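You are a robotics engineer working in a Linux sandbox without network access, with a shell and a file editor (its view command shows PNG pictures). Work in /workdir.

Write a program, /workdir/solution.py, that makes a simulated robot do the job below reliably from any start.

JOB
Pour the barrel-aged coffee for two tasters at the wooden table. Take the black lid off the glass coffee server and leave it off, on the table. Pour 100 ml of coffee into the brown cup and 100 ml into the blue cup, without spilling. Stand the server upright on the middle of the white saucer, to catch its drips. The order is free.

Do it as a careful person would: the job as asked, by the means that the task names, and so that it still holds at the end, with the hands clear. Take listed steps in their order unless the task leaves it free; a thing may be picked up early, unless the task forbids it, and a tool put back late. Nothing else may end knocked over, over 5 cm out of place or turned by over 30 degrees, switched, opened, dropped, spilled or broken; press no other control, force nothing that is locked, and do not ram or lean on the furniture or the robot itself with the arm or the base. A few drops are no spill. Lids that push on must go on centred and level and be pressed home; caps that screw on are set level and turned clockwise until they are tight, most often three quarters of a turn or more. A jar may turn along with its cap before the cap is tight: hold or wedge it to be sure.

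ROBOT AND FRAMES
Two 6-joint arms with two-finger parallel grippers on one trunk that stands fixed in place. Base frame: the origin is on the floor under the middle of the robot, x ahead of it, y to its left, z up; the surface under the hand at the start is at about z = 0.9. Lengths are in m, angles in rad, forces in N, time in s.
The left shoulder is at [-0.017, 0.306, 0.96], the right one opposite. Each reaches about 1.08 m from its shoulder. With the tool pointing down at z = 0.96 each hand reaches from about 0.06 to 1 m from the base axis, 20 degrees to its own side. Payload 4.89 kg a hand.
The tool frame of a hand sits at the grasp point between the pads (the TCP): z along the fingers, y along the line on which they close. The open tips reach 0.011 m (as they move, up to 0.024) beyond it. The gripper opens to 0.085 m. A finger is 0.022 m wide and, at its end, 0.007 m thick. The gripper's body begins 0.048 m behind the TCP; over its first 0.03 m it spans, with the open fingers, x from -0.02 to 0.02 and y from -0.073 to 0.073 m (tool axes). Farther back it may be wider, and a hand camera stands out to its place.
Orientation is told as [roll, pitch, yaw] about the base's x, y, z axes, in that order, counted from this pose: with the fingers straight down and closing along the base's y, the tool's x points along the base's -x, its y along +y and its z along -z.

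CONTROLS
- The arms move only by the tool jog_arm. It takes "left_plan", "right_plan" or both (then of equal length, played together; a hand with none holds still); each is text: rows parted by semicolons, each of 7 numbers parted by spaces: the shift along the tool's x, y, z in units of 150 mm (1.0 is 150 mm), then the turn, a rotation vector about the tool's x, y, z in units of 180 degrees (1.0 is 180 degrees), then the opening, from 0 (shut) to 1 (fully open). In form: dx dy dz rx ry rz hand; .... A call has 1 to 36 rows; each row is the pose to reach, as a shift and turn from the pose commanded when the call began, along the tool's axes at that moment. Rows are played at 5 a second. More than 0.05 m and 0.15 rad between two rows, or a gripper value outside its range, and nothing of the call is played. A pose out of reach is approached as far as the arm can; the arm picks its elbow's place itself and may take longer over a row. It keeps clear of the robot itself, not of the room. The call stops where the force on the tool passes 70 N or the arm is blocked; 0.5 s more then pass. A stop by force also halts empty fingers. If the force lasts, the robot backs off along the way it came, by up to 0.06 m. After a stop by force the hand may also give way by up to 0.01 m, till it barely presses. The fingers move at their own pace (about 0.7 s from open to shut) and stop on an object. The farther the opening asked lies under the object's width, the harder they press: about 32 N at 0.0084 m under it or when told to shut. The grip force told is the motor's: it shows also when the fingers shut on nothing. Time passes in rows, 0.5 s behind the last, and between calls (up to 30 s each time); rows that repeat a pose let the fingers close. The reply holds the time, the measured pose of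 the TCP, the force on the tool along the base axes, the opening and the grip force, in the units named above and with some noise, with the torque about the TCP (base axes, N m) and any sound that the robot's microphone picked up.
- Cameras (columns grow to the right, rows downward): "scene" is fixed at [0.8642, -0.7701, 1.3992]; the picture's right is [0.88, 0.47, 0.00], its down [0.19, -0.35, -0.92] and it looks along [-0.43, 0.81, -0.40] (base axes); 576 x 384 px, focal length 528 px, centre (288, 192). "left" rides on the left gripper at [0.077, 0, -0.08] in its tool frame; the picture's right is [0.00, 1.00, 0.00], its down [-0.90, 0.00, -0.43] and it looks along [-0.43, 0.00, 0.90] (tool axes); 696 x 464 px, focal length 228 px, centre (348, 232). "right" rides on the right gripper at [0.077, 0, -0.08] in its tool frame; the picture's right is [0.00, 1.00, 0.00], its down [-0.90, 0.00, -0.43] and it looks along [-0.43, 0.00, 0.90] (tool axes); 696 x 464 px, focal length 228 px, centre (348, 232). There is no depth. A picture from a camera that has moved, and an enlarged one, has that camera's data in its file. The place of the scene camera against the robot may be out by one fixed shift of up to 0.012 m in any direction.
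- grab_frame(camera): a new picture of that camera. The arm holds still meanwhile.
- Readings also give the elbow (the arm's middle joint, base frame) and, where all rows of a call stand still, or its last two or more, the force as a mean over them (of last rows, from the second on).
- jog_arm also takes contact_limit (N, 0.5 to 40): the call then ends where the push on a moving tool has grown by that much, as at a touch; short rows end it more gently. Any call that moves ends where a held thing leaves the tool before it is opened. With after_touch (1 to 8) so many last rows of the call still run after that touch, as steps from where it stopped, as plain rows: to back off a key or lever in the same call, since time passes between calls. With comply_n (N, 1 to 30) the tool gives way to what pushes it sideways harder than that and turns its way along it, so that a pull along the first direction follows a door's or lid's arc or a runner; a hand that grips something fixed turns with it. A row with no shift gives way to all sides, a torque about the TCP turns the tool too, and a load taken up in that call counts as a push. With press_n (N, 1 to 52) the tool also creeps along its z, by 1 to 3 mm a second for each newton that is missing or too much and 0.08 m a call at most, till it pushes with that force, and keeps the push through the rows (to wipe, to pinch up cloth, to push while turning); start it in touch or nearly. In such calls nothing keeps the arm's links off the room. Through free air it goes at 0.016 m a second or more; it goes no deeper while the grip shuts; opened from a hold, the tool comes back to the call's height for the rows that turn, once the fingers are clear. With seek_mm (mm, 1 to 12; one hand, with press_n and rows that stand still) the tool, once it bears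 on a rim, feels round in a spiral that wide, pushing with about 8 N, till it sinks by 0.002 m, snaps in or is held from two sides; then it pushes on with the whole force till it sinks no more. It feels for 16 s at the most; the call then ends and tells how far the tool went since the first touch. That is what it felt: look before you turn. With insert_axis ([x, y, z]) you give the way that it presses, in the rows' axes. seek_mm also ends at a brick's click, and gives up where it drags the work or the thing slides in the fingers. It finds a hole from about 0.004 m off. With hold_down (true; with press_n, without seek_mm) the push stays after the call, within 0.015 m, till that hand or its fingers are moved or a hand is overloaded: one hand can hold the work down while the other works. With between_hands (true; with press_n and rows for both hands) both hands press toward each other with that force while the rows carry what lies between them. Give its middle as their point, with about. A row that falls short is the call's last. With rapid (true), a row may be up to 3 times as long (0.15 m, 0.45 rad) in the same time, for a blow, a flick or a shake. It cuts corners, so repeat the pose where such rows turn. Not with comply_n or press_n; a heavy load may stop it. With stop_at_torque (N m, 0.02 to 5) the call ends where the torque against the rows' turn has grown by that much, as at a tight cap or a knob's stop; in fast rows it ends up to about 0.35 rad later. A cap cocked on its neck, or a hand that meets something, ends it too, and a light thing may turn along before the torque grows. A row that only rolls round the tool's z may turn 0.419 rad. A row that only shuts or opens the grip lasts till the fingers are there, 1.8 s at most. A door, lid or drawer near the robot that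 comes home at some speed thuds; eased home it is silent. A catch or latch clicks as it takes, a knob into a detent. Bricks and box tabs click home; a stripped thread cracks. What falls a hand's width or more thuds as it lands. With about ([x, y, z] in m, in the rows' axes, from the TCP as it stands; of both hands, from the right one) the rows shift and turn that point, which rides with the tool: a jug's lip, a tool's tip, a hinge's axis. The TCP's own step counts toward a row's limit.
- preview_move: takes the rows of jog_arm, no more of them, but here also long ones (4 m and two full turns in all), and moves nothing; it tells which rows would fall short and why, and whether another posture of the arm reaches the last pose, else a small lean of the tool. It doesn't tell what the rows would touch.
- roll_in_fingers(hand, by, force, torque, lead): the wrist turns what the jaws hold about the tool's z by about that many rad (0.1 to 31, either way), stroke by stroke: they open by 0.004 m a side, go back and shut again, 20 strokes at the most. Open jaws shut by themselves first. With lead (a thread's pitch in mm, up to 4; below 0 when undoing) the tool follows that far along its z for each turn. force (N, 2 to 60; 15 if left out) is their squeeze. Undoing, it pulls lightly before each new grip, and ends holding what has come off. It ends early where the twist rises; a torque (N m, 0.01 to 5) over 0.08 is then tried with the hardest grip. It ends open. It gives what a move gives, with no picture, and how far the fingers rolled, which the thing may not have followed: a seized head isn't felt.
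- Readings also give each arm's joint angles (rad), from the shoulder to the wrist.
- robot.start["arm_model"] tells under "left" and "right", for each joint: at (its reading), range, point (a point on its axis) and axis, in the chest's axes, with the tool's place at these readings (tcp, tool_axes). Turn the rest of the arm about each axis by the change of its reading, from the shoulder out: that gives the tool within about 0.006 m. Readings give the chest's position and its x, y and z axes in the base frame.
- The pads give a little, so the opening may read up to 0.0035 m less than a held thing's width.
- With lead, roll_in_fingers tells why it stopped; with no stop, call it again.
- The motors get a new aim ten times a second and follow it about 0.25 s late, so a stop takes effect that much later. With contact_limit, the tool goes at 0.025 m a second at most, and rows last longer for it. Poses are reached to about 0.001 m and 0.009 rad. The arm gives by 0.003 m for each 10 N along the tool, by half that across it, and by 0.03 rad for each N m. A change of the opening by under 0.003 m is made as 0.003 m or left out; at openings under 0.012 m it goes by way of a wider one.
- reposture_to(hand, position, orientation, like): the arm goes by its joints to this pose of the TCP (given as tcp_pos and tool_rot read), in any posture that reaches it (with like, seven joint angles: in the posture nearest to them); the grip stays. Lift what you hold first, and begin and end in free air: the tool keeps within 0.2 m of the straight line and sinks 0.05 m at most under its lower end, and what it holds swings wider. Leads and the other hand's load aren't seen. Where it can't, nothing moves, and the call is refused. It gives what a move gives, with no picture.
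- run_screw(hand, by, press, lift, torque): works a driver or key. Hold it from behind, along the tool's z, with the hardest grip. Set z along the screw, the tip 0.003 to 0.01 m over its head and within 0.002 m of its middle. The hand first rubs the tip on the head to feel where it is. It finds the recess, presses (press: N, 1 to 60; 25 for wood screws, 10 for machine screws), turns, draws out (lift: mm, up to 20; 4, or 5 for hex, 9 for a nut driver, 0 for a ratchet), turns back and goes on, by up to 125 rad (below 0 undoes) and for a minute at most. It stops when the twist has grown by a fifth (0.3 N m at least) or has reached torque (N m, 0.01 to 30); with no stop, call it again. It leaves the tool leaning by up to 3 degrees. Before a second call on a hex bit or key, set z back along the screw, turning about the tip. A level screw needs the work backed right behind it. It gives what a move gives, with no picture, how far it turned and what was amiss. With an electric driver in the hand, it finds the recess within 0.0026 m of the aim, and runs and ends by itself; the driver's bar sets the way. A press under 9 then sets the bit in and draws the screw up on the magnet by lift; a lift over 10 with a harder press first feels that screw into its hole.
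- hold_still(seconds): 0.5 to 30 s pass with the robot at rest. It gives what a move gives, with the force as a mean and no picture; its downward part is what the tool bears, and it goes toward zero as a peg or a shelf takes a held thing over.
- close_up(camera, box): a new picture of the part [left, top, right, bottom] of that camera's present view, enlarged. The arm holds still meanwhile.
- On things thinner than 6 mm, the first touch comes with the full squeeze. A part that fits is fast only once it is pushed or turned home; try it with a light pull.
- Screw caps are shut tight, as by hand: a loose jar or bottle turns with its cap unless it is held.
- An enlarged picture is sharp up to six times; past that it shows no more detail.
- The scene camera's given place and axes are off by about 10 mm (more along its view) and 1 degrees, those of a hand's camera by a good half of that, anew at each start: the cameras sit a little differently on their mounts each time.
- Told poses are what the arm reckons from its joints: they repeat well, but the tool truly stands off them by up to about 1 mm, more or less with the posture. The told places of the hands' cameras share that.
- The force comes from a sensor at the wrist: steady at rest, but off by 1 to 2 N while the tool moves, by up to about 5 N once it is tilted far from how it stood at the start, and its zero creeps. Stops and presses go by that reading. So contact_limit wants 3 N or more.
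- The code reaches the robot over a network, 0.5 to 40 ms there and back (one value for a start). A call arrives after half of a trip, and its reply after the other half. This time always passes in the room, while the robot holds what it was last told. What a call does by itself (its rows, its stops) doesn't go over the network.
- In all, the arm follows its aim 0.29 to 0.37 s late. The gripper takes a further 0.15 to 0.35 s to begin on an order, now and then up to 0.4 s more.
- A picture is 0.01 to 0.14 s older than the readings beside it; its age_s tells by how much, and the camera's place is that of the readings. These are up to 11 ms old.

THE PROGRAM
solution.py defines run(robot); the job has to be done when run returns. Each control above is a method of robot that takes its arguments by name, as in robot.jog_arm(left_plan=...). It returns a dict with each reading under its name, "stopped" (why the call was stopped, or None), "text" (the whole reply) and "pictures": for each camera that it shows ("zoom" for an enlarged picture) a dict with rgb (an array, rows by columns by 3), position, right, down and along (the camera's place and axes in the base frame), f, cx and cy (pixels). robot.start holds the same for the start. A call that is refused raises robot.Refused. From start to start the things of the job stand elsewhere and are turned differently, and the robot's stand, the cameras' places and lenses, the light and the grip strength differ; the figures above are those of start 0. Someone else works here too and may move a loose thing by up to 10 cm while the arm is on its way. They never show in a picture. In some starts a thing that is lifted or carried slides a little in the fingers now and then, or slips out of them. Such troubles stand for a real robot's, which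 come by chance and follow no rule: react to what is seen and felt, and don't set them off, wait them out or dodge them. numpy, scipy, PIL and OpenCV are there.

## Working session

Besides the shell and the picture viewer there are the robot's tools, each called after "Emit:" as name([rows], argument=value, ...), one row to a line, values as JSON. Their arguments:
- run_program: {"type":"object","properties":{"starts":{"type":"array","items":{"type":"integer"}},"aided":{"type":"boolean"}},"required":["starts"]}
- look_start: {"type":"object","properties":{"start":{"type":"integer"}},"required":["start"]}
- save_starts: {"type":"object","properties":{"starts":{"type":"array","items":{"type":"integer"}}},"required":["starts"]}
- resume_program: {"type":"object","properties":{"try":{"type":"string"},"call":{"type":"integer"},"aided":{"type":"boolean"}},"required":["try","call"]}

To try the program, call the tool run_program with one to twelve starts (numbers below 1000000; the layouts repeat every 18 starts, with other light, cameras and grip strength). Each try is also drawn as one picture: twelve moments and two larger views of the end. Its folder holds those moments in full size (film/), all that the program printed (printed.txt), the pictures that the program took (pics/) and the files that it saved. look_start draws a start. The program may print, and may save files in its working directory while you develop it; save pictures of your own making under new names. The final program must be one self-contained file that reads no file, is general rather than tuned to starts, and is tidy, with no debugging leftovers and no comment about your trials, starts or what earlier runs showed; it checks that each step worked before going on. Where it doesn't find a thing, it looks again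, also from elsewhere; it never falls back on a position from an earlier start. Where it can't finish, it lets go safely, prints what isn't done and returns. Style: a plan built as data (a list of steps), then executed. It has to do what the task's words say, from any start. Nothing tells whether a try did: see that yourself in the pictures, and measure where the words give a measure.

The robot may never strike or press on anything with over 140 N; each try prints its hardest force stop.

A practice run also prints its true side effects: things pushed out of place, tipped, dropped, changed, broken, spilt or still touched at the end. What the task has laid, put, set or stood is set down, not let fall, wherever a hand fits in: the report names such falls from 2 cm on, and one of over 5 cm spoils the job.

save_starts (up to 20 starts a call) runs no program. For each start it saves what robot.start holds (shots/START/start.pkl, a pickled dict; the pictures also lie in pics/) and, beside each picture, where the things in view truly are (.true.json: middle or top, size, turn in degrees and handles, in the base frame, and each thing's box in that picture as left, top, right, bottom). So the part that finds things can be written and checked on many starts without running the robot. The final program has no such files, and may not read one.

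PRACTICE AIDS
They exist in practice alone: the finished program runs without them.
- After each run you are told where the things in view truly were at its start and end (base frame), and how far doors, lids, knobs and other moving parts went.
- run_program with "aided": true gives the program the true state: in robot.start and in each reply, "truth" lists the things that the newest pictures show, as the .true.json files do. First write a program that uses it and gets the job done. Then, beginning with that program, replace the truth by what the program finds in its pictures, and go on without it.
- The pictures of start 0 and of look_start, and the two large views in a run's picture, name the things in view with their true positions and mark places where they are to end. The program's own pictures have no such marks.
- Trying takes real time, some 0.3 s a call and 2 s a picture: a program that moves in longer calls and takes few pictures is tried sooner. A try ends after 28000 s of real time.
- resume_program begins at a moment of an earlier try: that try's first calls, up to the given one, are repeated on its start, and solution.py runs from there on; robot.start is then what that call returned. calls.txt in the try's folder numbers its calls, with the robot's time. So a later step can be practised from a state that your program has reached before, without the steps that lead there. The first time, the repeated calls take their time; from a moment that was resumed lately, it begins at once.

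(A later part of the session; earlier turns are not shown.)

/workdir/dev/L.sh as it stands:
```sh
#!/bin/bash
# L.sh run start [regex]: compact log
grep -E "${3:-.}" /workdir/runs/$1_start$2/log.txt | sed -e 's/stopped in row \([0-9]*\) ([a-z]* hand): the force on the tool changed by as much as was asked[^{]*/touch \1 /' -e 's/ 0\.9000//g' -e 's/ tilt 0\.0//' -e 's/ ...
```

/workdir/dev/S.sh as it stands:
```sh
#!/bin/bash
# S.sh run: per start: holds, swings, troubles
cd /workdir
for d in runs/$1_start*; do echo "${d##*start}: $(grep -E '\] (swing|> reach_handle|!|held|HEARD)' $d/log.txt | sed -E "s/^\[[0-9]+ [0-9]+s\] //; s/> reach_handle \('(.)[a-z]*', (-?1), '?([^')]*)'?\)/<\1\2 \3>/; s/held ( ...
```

Emit:
run_program(starts=[102,103,104,105,106,107,108,109,110,111,112,113], aided=true)

```text
start 102: the program ran to its end; ended at 394 s after 229 calls; force stops 0; side effects: none; picture: runs/042_start102/film.png
truly, at the start (base frame, m): coffee server middle [0.52, -0.073, 0.96], turned 132.0 degrees; coffee cup middle [0.308, 0.008, 0.929], turned -172.0 degrees; coffee cup middle [0.688, 0.127, 0.929], turned 90.0 degrees; saucer middle [0.857, -0.049, 0.91], turned -1.0 degrees; coffee bag middle [0.508, 0.217, 0.992], turned 71.0 degrees; server lid middle [0.513, -0.065, 1.017], turned 133.0 degrees
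truly, at the end (base frame, m): coffee server middle [0.861, -0.057, 0.971], turned 109.0 degrees; coffee cup middle [0.308, 0.008, 0.929], turned -172.0 degrees; coffee cup middle [0.688, 0.127, 0.929], turned 90.0 degrees; saucer middle [0.857, -0.048, 0.91], turned -2.0 degrees; coffee bag middle [0.508, 0.217, 0.992], turned 71.0 degrees
truly, parts that move: kitchen scale tare button slides from 0 (shut) to 2 (open) mm: -0 at the start, -0 to -0 on the way, -0 at the end
A cup holds 99 ml.
A cup holds 99 ml.
Done.

start 103: the program ran to its end; ended at 575 s after 331 calls; force stops 0; side effects: none; picture: runs/042_start103/film.png
truly, at the start (base frame, m): coffee server middle [0.571, -0.244, 0.96], turned 170.0 degrees; coffee cup middle [0.292, 0.061, 0.929], turned -154.0 degrees; coffee cup middle [0.64, 0.115, 0.929], turned 128.0 degrees; saucer middle [1.059, 0.11, 0.91], turned 64.0 degrees; server lid middle [0.56, -0.242, 1.017], turned 170.0 degrees; coffee bag middle [0.542, 0.331, 0.992], turned 71.0 degrees
truly, at the end (base frame, m): coffee server middle [1.049, 0.101, 0.971], turned 38.0 degrees; coffee cup middle [0.292, 0.061, 0.929], turned -154.0 degrees; coffee cup middle [0.64, 0.115, 0.929], turned 128.0 degrees; saucer middle [1.059, 0.11, 0.91], turned 64.0 degrees; coffee bag middle [0.542, 0.331, 0.992], turned 71.0 degrees
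truly, parts that move: kitchen scale tare button slides from 0 (shut) to 2 (open) mm: -0 at the start, -0 to -0 on the way, -0 at the end
Could not pour 100 ml into one cup: the server did not come to stand where it should.
A cup holds 98 ml.
A cup holds 98 ml.
Done.

start 104: the program ran to its end; ended at 491 s after 288 calls; force stops 0; side effects: none; picture: runs/042_start104/film.png
truly, at the start (base frame, m): coffee server middle [0.87, 0.207, 0.96], turned 117.0 degrees; coffee cup middle [0.977, -0.024, 0.929], turned -43.0 degrees; coffee cup middle [0.754, 0.029, 0.929], turned -171.0 degrees; saucer middle [0.282, -0.075, 0.91], turned -90.0 degrees; kitchen scale tare button middle [0.474, 0.175, 0.919], slid to -0.0 (shut 0.0, open 0.002); teaspoon middle [0.57, -0.23, 0.907], turned -6.0 degrees; kitchen scale middle [0.56, 0.23, 0.909], turned -90.0 degrees
truly, at the end (base frame, m): coffee server middle [0.285, -0.083, 0.971], turned 110.0 degrees; coffee cup middle [0.977, -0.024, 0.929], turned -43.0 degrees; coffee cup middle [0.754, 0.029, 0.929], turned -171.0 degrees; saucer middle [0.282, -0.074, 0.91], turned -91.0 degrees; kitchen scale middle [0.56, 0.23, 0.909], turned -90.0 degrees
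truly, parts that move: kitchen scale tare button slides from 0 (shut) to 2 (open) mm: -0 at the start, -0 to -0 on the way, -0 at the end
A cup holds 101 ml.
A cup holds 100 ml.
Done.

start 105: the program ran to its end; ended at 454 s after 241 calls; force stops 0; side effects: none; picture: runs/042_start105/film.png
truly, at the start (base frame, m): coffee server middle [0.427, -0.206, 0.96], turned 19.0 degrees; coffee cup middle [0.447, -0.023, 0.929], turned 47.0 degrees; coffee cup middle [0.37, 0.139, 0.929], turned -177.0 degrees; saucer middle [0.773, 0.0, 0.91], turned 33.0 degrees; server lid middle [0.437, -0.203, 1.017], turned 19.0 degrees; coffee bag middle [0.508, 0.196, 0.992], turned 71.0 degrees
truly, at the end (base frame, m): coffee server middle [0.774, -0.012, 0.971], turned 83.0 degrees; coffee cup middle [0.447, -0.023, 0.929], turned 47.0 degrees; coffee cup middle [0.37, 0.139, 0.929], turned -177.0 degrees; saucer middle [0.773, 0.0, 0.91], turned 34.0 degrees; server lid middle [0.51, -0.35, 0.911], turned 19.0 degrees
truly, parts that move: kitchen scale tare button slides from 0 (shut) to 2 (open) mm: -0 at the start, -0 to -0 on the way, -0 at the end
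A cup holds 99 ml.
Could not pour 100 ml into the other cup: there is no room to pour.
A cup holds 99 ml.
Done.

start 106: the program ran to its end; ended at 388 s after 222 calls; force stops 0; side effects: none; picture: runs/042_start106/film.png
truly, at the start (base frame, m): coffee server middle [0.457, -0.208, 0.96], turned -77.0 degrees; coffee cup middle [0.4, 0.188, 0.929], turned -161.0 degrees; coffee cup middle [0.657, 0.043, 0.929], turned 112.0 degrees; saucer middle [0.963, 0.058, 0.91], turned 47.0 degrees; server lid middle [0.459, -0.219, 1.017], turned -77.0 degrees; coffee bag middle [0.559, 0.331, 0.992], turned 71.0 degrees
truly, at the end (base frame, m): coffee server middle [0.954, 0.063, 0.97], turned -41.0 degrees; coffee cup middle [0.4, 0.188, 0.929], turned -161.0 degrees; coffee cup middle [0.657, 0.043, 0.929], turned 112.0 degrees; saucer middle [0.962, 0.059, 0.91], turned 49.0 degrees; coffee bag middle [0.559, 0.331, 0.992], turned 71.0 degrees
truly, parts that move: kitchen scale tare button slides from 0 (shut) to 2 (open) mm: -0 at the start, -0 to -0 on the way, -0 at the end
A cup holds 98 ml.
A cup holds 100 ml.
Done.

start 107: the program ran to its end; ended at 487 s after 283 calls; force stops 0; side effects: none; picture: runs/042_start107/film.png
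truly, at the start (base frame, m): coffee server middle [0.442, -0.155, 0.96], turned -13.0 degrees; coffee cup middle [0.279, 0.354, 0.929], turned -116.0 degrees; coffee cup middle [0.567, 0.155, 0.929], turned -154.0 degrees; saucer middle [0.965, 0.057, 0.91], turned -44.0 degrees; server lid middle [0.453, -0.158, 1.017], turned -13.0 degrees; coffee bag middle [0.508, 0.367, 0.992], turned 71.0 degrees; teaspoon middle [0.83, 0.23, 0.907], turned 174.0 degrees; kitchen scale middle [0.84, -0.23, 0.909], turned 90.0 degrees
truly, at the end (base frame, m): coffee server middle [0.967, 0.047, 0.971], turned 103.0 degrees; coffee cup middle [0.279, 0.354, 0.929], turned -116.0 degrees; coffee cup middle [0.567, 0.155, 0.929], turned -154.0 degrees; saucer middle [0.965, 0.057, 0.91], turned -44.0 degrees; coffee bag middle [0.508, 0.367, 0.992], turned 71.0 degrees
truly, parts that move: kitchen scale tare button slides from 0 (shut) to 2 (open) mm: -0 at the start, -0 to -0 on the way, -0 at the end
A cup holds 102 ml.
A cup holds 99 ml.
Done.

start 108: the program ran to its end; ended at 538 s after 323 calls; force stops 0; side effects: none; picture: runs/042_start108/film.png
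truly, at the start (base frame, m): coffee server middle [0.525, -0.284, 0.96], turned 171.0 degrees; coffee cup middle [0.335, -0.238, 0.929], turned 143.0 degrees; coffee cup middle [0.36, 0.107, 0.929], turned -69.0 degrees; saucer middle [0.718, 0.096, 0.91], turned -116.0 degrees; server lid middle [0.514, -0.282, 1.017], turned 171.0 degrees; coffee bag middle [0.508, 0.242, 0.992], turned 71.0 degrees
truly, at the end (base frame, m): coffee server middle [0.711, 0.1, 0.971], turned -26.0 degrees; coffee cup middle [0.335, -0.238, 0.929], turned 143.0 degrees; coffee cup middle [0.36, 0.107, 0.929], turned -69.0 degrees; saucer middle [0.719, 0.096, 0.91], turned -117.0 degrees; coffee bag middle [0.508, 0.242, 0.992], turned 71.0 degrees
truly, parts that move: kitchen scale tare button slides from 0 (shut) to 2 (open) mm: -0 at the start, -0 to -0 on the way, -0 at the end
A cup holds 98 ml.
A cup holds 101 ml.
Done.

start 109: the program ran to its end; ended at 407 s after 227 calls; force stops 0; side effects: none; picture: runs/042_start109/film.png
truly, at the start (base frame, m): coffee server middle [0.764, 0.206, 0.96], turned 105.0 degrees; coffee cup middle [0.981, 0.032, 0.929], turned 128.0 degrees; coffee cup middle [0.695, -0.121, 0.929], turned -81.0 degrees; saucer middle [0.366, -0.048, 0.91], turned 9.0 degrees; kitchen scale tare button middle [0.474, 0.175, 0.919], slid to -0.0 (shut 0.0, open 0.002); teaspoon middle [0.57, -0.23, 0.907], turned -6.0 degrees; kitchen scale middle [0.56, 0.23, 0.909], turned -90.0 degrees; server lid middle [0.761, 0.217, 1.017], turned 105.0 degrees
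truly, at the end (base frame, m): coffee server middle [0.371, -0.058, 0.971], turned 92.0 degrees; coffee cup middle [0.981, 0.032, 0.929], turned 128.0 degrees; coffee cup middle [0.695, -0.121, 0.929], turned -81.0 degrees; saucer middle [0.366, -0.046, 0.91], turned 7.0 degrees; kitchen scale tare button middle [0.474, 0.175, 0.919], slid to -0.0 (shut 0.0, open 0.002); kitchen scale middle [0.56, 0.23, 0.909], turned -90.0 degrees
truly, parts that move: kitchen scale tare button slides from 0 (shut) to 2 (open) mm: -0 at the start, -0 to -0 on the way, -0 at the end
A cup holds 98 ml.
A cup holds 99 ml.
Done.

start 110: the program ran to its end; ended at 488 s after 285 calls; force stops 0; side effects: none; picture: runs/042_start110/film.png
truly, at the start (base frame, m): coffee server middle [0.507, -0.285, 0.96], turned 68.0 degrees; coffee cup middle [0.273, 0.108, 0.929], turned 83.0 degrees; coffee cup middle [0.687, 0.069, 0.929], turned -88.0 degrees; saucer middle [1.032, 0.16, 0.91], turned 122.0 degrees; server lid middle [0.511, -0.275, 1.017], turned 68.0 degrees; coffee bag middle [0.565, 0.331, 0.992], turned 71.0 degrees
truly, at the end (base frame, m): coffee server middle [1.027, 0.15, 0.971], turned 51.0 degrees; coffee cup middle [0.273, 0.108, 0.929], turned 83.0 degrees; coffee cup middle [0.687, 0.069, 0.929], turned -88.0 degrees; saucer middle [1.033, 0.16, 0.91], turned 121.0 degrees; server lid middle [0.365, -0.207, 0.911], turned 68.0 degrees; coffee bag middle [0.565, 0.331, 0.992], turned 71.0 degrees
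truly, parts that move: kitchen scale tare button slides from 0 (shut) to 2 (open) mm: -0 at the start, -0 to -0 on the way, -0 at the end
A cup holds 100 ml.
A cup holds 99 ml.
Done.

start 111: the program ran to its end; ended at 510 s after 285 calls; force stops 0; side effects: none; picture: runs/042_start111/film.png
truly, at the start (base frame, m): coffee server middle [0.634, 0.107, 0.96], turned -161.0 degrees; coffee cup middle [0.288, 0.05, 0.929], turned 121.0 degrees; coffee cup middle [0.345, 0.322, 0.929], turned 101.0 degrees; saucer middle [0.942, 0.055, 0.91], turned 58.0 degrees; coffee bag middle [0.508, 0.381, 0.992], turned 71.0 degrees; server lid middle [0.624, 0.103, 1.017], turned -161.0 degrees
truly, at the end (base frame, m): coffee server middle [0.945, 0.045, 0.971], turned 108.0 degrees; coffee cup middle [0.288, 0.05, 0.929], turned 122.0 degrees; coffee cup middle [0.345, 0.322, 0.929], turned 101.0 degrees; saucer middle [0.941, 0.056, 0.91], turned 56.0 degrees; coffee bag middle [0.508, 0.381, 0.992], turned 71.0 degrees
truly, parts that move: kitchen scale tare button slides from 0 (shut) to 2 (open) mm: -0 at the start, -0 to -0 on the way, -0 at the end
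A cup holds 99 ml.
Could not pour 100 ml into the other cup: the inside of the cup is not in sight.
A cup holds 98 ml.
Done.

start 112: the program ran to its end; ended at 409 s after 225 calls; force stops 0; side effects: none; picture: runs/042_start112/film.png
truly, at the start (base frame, m): coffee server middle [0.53, -0.143, 0.96], turned 85.0 degrees; coffee cup middle [0.397, -0.08, 0.929], turned -88.0 degrees; coffee cup middle [0.431, 0.251, 0.929], turned -178.0 degrees; saucer middle [0.829, 0.116, 0.91], turned -83.0 degrees; server lid middle [0.531, -0.132, 1.017], turned 85.0 degrees
truly, at the end (base frame, m): coffee server middle [0.82, 0.119, 0.97], turned -13.0 degrees; coffee cup middle [0.397, -0.08, 0.929], turned -88.0 degrees; coffee cup middle [0.431, 0.251, 0.929], turned -178.0 degrees; saucer middle [0.829, 0.116, 0.91], turned -83.0 degrees; coffee bag middle [0.592, 0.381, 0.992], turned 71.0 degrees
truly, parts that move: kitchen scale tare button slides from 0 (shut) to 2 (open) mm: -0 at the start, -0 to -0 on the way, -0 at the end
A cup holds 101 ml.
A cup holds 98 ml.
Done.

start 113: the program ran to its end; ended at 422 s after 238 calls; force stops 0; side effects: none; picture: runs/042_start113/film.png
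truly, at the start (base frame, m): coffee server middle [0.377, -0.104, 0.96], turned 27.0 degrees; coffee cup middle [0.395, 0.2, 0.929], turned -4.0 degrees; coffee cup middle [0.727, -0.035, 0.929], turned -134.0 degrees; saucer middle [1.002, 0.078, 0.91], turned -114.0 degrees; server lid middle [0.387, -0.099, 1.017], turned 27.0 degrees; coffee bag middle [0.563, 0.331, 0.992], turned 71.0 degrees
truly, at the end (base frame, m): coffee server middle [0.998, 0.068, 0.971], turned 64.0 degrees; coffee cup middle [0.395, 0.2, 0.929], turned -4.0 degrees; coffee cup middle [0.727, -0.035, 0.929], turned -134.0 degrees; saucer middle [1.002, 0.078, 0.91], turned -113.0 degrees; coffee bag middle [0.563, 0.331, 0.992], turned 71.0 degrees
truly, parts that move: kitchen scale tare button slides from 0 (shut) to 2 (open) mm: -0 at the start, -0 to -0 on the way, -0 at the end
A cup holds 101 ml.
A cup holds 100 ml.
Done.
```

```bash
cd /workdir; dev/S.sh 042; grep -h WEIGHT runs/042*/log.txt | awk '{printf "%s ", $NF}'; echo; for d in runs/042*; do echo ${d##*start} $(grep -h '\] middle' $d/log.txt | sed 's/.*middle//'); done
```

```text
102: HEARD pop <r-1 +1/p16/s6> r0.43 T1 s5.6; r0.39 T1 s10.8; r0.36 T1 s9.1; r0.39 T1 s7.2; r0.42 T1 s7.4; r0.43 T0 s7.5; 
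103: HEARD pop <l1 -1/p23/s12> l0.48 T8 s9.5; ! lower: the server did not come to stand where it should ! pick_up_server: the server did not come to stand where it should l0.48 T8 s9.3; l0.46 T8 s9.1; l0.37 T7 s9.5; <r-1 +1/p16/s6> r0.40 T0 s5.5; r0.43 T1 s4.4; r0.41 T1 s5.2; r0.43 T3 s7.3; r0.48 T4 s9.3; r0.51 T3 s7.8; <l-1 +1/p0/s18> l0.55 T0 s2.4; l0.40 T0 s1.4; 
104: HEARD pop <l-1 +1/p23/s6> l0.40 T1 s2.6; l0.38 T1 s2.7; <r-1 +1/p16/s6> r0.37 T0 s3.6; r0.39 T2 s6.2; r0.42 T1 s4.1; r0.41 T1 s4.4; r0.39 T0 s4.3; r0.40 T0 s3.5; 
105: HEARD pop <l-1 +1/p16/s0> l0.39 T0 s2.3; l0.43 T0 s2.5; l0.46 T2 s5.0; l0.35 T5 s9.5; l0.36 T5 s9.6; l0.34 T5 s9.8; l0.34 T6 s9.7; l0.36 T6 s10.0; l0.47 T5 s8.7; 
106: HEARD pop <r-1 -1/p8/s6> r0.29 T0 s4.5; r0.35 T0 s7.7; r0.34 T0 s8.8; r0.35 T0 s8.0; r0.34 T0 s7.6; r0.30 T0 s7.6; 
107: HEARD pop <l-1 +1/p23/s12> l0.46 T0 s1.7; l0.48 T2 s4.8; <r-1 +1/p8/s6> r0.41 T0 s4.4; r0.41 T4 s5.8; r0.43 T4 s5.6; r0.37 T5 s6.2; r0.41 T4 s5.8; r0.43 T4 s6.8; 
108: HEARD pop <l-1 -1/p16/s6> l0.33 T1 s5.8; l0.37 T2 s7.4; <r-1 -1/p16/s6> r0.35 T2 s4.3; r0.41 T3 s6.6; r0.42 T2 s6.4; r0.38 T2 s5.4; <l1 +1/p16/s6> l0.35 T1 s2.0; l0.35 T1 s4.9; l0.32 T1 s5.4; l0.36 T1 s7.2; 
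109: HEARD pop <r-1 +1/p8/s6> r0.37 T0 s2.5; r0.34 T0 s3.3; r0.36 T0 s3.7; r0.38 T1 s3.4; r0.37 T1 s5.5; r0.37 T1 s7.0; 
110: HEARD pop <r1 -1/p16/s0> r0.40 T1 s3.4; r0.40 T2 s4.1; r0.39 T5 s7.2; r0.46 T5 s7.8; r0.49 T5 s7.9; r0.46 T5 s8.3; <l-1 +1/p8/s6> l0.40 T0 s3.6; l0.38 T2 s6.8; 
111: HEARD pop <r1 +1/p23/s0> r0.41 T2 s2.7; r0.41 T2 s3.5; <r-1 +1/p8/s6> r0.40 T1 s1.2; r0.34 T1 s0.8; r0.34 T1 s0.9; r0.38 T1 s1.7; r0.33 T3 s4.2; r0.35 T3 s4.3; r0.39 T3 s4.3; r0.39 T3 s4.5; r0.37 T3 s3.8; 
112: HEARD pop <r1 -1/p23/s6> r0.35 T1 s4.2; r0.33 T0 s3.2; r0.32 T1 s1.7; r0.44 T2 s4.8; r0.43 T2 s5.0; r0.46 T3 s5.5; 
113: HEARD pop <l-1 +1/p8/s6> l0.39 T0 s6.3; l0.38 T1 s8.3; l0.33 T0 s8.9; l0.39 T0 s10.7; l0.36 T1 s10.4; l0.36 T1 s10.4; 
133 143 163 92 122 102 82 112 82 153 153 153 234 194 163 82 112 112 112 71 173 153 143 143 
102 True 2 off 3.1 0.8585 -0.0468 0.9129 az -71.6 tilt 1.5 share 0.81 T(0.8573 -0.0463 0.9090 az -71 tilt 1)
103 True 2 off 2.2 1.0584 0.1081 0.9109 az -140.4 tilt 1.1 share 0.58 T(1.0579 0.1080 0.9090 az -142 tilt 2)
104 True 2 off 1.6 0.2825 -0.0717 0.9125 az -70.1 tilt 1.1 share 0.78 T(0.2811 -0.0724 0.9090 az -70 tilt 1)
105 True 2 off 2.0 0.7766 0.0007 0.9120 az -97.4 tilt 2.1 share 0.69 T(0.7754 -0.0008 0.9090 az -97 tilt 1)
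106 True 2 off 3.3 0.9605 0.0548 0.9124 az 137.3 tilt 1.6 share 0.57 T(0.9625 0.0556 0.9070 az 139 tilt 2)
107 True 2 off 1.5 0.9647 0.0575 0.9123 az -77.6 tilt 0.3 share 0.84 T(0.9645 0.0580 0.9100 az -77 tilt 1)
108 True 2 off 0.2 0.7220 0.0955 0.9122 az 153.8 tilt 1.2 share 0.86 T(0.7212 0.0950 0.9100 az 154 tilt 1)
109 True 2 off 8.2 0.3744 -0.0465 0.9124 az -87.3 tilt 3.7 share 0.80 T(0.3706 -0.0467 0.9070 az -88 tilt 3)
110 True 2 off 3.3 1.0340 0.1586 0.9125 az -129.4 tilt 1.4 share 0.72 T(1.0341 0.1588 0.9090 az -129 tilt 2)
111 True 2 off 2.5 0.9430 0.0573 0.9119 az -72.7 tilt 1.2 share 0.69 T(0.9415 0.0557 0.9100 az -72 tilt 1)
112 True 2 off 2.6 0.8326 0.1145 0.9128 az 167.2 tilt 1.9 share 0.85 T(0.8310 0.1165 0.9080 az 167 tilt 2)
113 True 2 off 0.9 1.0027 0.0807 0.9106 az -114.3 tilt 0.3 share 0.71 T(1.0030 0.0782 0.9100 az -116 tilt 0)
```

```bash
cd /workdir; W=230 dev/L.sh 042 103 | grep -B12 -A6 'did not come'; echo; W=230 dev/L.sh 042 111 | grep -B10 -A6 'not in sight'; ls runs/042_start111/*level*
```

```text
[56 92s] > reach_handle ('left', 1, '-1/p23/s12')
[63 133s] stands left 1 0.5586 -0.2441 az -9.3 share 0.52 moved [-2.1 0.6 0. ] [0. 0. 0.6] T(0.5599 -0.2440 az -10 tilt 0)
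[66 135s] stands left 1 0.5591 -0.2449 az -9.2 share 0.48 moved [ 0.7 -0.8 0. ] [0. 0. 0.] T(0.5599 -0.2440 az -10 tilt 0)
[67 138s] grip left 0.021 -> 0.0209 [0.6548, -0.1881, 1.0129] [-1.8, 2.1, -0.6]
[70 144s] grip left 0 -> 0.0106 [0.6397, -0.2412, 0.9876] [-0.5, 0.8, 0.3]
[71 146s] grip left 0.0145 -> 0.0144 [0.6397, -0.2412, 0.9876] [-1.6, 2.0, -0.4]
[74 149s] grip left 0 -> 0.0106 [0.6366, -0.2491, 0.9838] [-1.7, 3.1, 0.2]
[80 156s] held left 1 0.5632 -0.2365 0.9239 az -6.5 tilt 8.8 share 0.48 moved [ 2.7 9.2 -0.3] [ 8.4 -3. 3.2] T(0.5588 -0.2454 0.9110 az -8 tilt 8)
[80 156s] swing 9.5 lean [ 8.3 -3.2] total [-1.3 1.4 3.1 0. -0. 3. ]
[80 156s] > lower 0.5591 -0.2449 az -9.2
[84 160s] STOP touch 7 {'left': ([0.6374, -0.2497, 0.9924], [-2.1, 2.5, -4.8], 0.0106)}
[86 162s] STOP touch 5 {'left': ([0.6378, -0.2485, 0.9909], [-1.3, 2.7, -3.7], 0.0103)}
[88 164s] ! lower: the server did not come to stand where it should
[88 164s] ! pick_up_server: the server did not come to stand where it should
[89 164s] held left 1 0.5634 -0.2375 0.9664 az -5.9 tilt 8.5 share 0.48 moved [ 2.4 8.3 -0.1] [ 8.1 -2.5 3.7] T(0.5598 -0.2464 0.9540 az -8 tilt 8)
[89 164s] swing 9.3 lean [ 8. -2.8] total [-0.9 1.7 2.7 0. -0. 3.5]
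[90 164s] held left 1 0.5646 -0.2378 0.9665 az -6.0 tilt 8.4 share 0.46 moved [ 1.2 -0.1 -0. ] [-0.4 -0.9 -0. ] T(0.5598 -0.2464 0.9530 az -8 tilt 8)
[90 164s] swing 9.1 lean [ 7.6 -3.6] total [-1. 2. 3.9 0. 0. 3.4]
[90 164s] > carry 0.4200 -0.0500 0.9900 az -60.0
[93 200s] held left 1 0.4307 -0.0503 0.9870 az -59.7 tilt 8.3 share 0.37 moved [ 0.1 -0.4 0. ] [0.3 0.1 0.2] T(0.4217 -0.0510 0.9730 az -62 tilt 7)

runs/042_start111/v139_level.pkl
runs/042_start111/v142_level.pkl
runs/042_start111/v145_level.pkl
runs/042_start111/v148_level.pkl
runs/042_start111/v151_level.pkl
runs/042_start111/v154_level.pkl
runs/042_start111/v157_level.pkl
runs/042_start111/v160_level.pkl
runs/042_start111/v162_level.pkl
runs/042_start111/v165_level.pkl
runs/042_start111/v167_level.pkl
runs/042_start111/v170_level.pkl
runs/042_start111/v172_level.pkl
runs/042_start111/v175_level.pkl
runs/042_start111/v177_level.pkl
runs/042_start111/v195_level.pkl
runs/042_start111/v198_level.pkl
runs/042_start111/v201_level.pkl
runs/042_start111/v204_level.pkl
runs/042_start111/v219_level.pkl
runs/042_start111/v222_level.pkl
runs/042_start111/v225_level.pkl
runs/042_start111/v228_level.pkl
runs/042_start111/v230_level.pkl
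runs/042_start111/v233_level.pkl
runs/042_start111/v235_level.pkl
runs/042_start111/v238_level.pkl
runs/042_start111/v240_level.pkl
runs/042_start111/v243_level.pkl
runs/042_start111/v245_level.pkl
runs/042_start111/v248_level.pkl
runs/042_start111/v250_level.pkl
```

```bash
cd /workdir; ls dev | tr '\n' ' '; grep -l "hold_still\|moment" dev/*.py; ls *.md notes* 2>/dev/null; grep -h WEIGHT runs/042*/log.txt; ls runs | sed 's/_start.*//' | uniq -c | tr '\n' ' '
```

```text
L.sh S.sh base.py cal.pkl core.py debug.py ed.py f1.py f2.py f3.py f4.py fitmodel.py h1.py h10.py h2.py h3.py h4.py h5.py h6.py h7.py h8.py h9.py layouts.pkl layouts.py lv.py m_l0.png m_l1.png m_r0.png m_r1.png m_sc0.png m_sc1.png mini.py mock.py mockall.sh mont.py o.png p1.py p10.py p11.py p12.py p2.py p3.py p4.py p5.py p6.py p7.py p8.py p9.py probe.py rect.py ring.py s1.py show.py src_v1 summ.py survey1.py t1.py t2.py v1.py v2.py v3.py v4.py v5.py vol.py wall.py wall2.py x1.py x2.py x3.py x4.py x5.py y1.py y2.py y20.py y3.py y30.py y31.py y32.py y33.py y34.py y4.py dev/base.py
dev/x2.py
dev/x3.py
dev/x4.py
dev/x5.py
dev/y2.py
dev/y20.py
[152 265s] WEIGHT -5.9 -4.6 ml 133
[196 349s] WEIGHT -5.1 -3.7 ml 143
[198 361s] WEIGHT -6.3 -4.7 ml 163
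[247 451s] WEIGHT -4.7 -3.8 ml 92
[201 346s] WEIGHT -3.9 -2.7 ml 122
[252 439s] WEIGHT -2.9 -1.9 ml 102
[146 258s] WEIGHT -4.8 -4.0 ml 82
[208 401s] WEIGHT -4.1 -3.0 ml 112
[140 252s] WEIGHT -6.3 -5.5 ml 82
[189 340s] WEIGHT -6.3 -4.8 ml 153
[195 336s] WEIGHT -3.8 -2.3 ml 153
[246 430s] WEIGHT -3.3 -1.8 ml 153
[194 333s] WEIGHT -9.1 -6.8 ml 234
[292 496s] WEIGHT -2.0 -0.1 ml 194
[147 271s] WEIGHT -6.3 -4.7 ml 163
[196 363s] WEIGHT -3.8 -3.0 ml 82
[152 271s] WEIGHT -4.8 -3.7 ml 112
[204 369s] WEIGHT -4.0 -2.9 ml 112
[181 309s] WEIGHT -8.1 -7.0 ml 112
[254 464s] WEIGHT -7.2 -6.5 ml 71
[142 261s] WEIGHT -6.6 -4.9 ml 173
[196 362s] WEIGHT -5.1 -3.6 ml 153
[154 272s] WEIGHT -3.4 -2.0 ml 143
[205 368s] WEIGHT -2.8 -1.4 ml 143
      1 002       1 003       1 004       1 005       1 006       1 007       1 008      12 009       1 010       1 011       1 012       1 013       1 014       1 015       1 016       6 017       1 018       6 020       1 021       1 022       1 023       3 024       1 025       1 026       6 027       1 028       8 029       1 030       1 031       1 032       2 033       2 034       2 035       2 036      12 037       4 038       4 039      12 040      12 041      12 042 
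```

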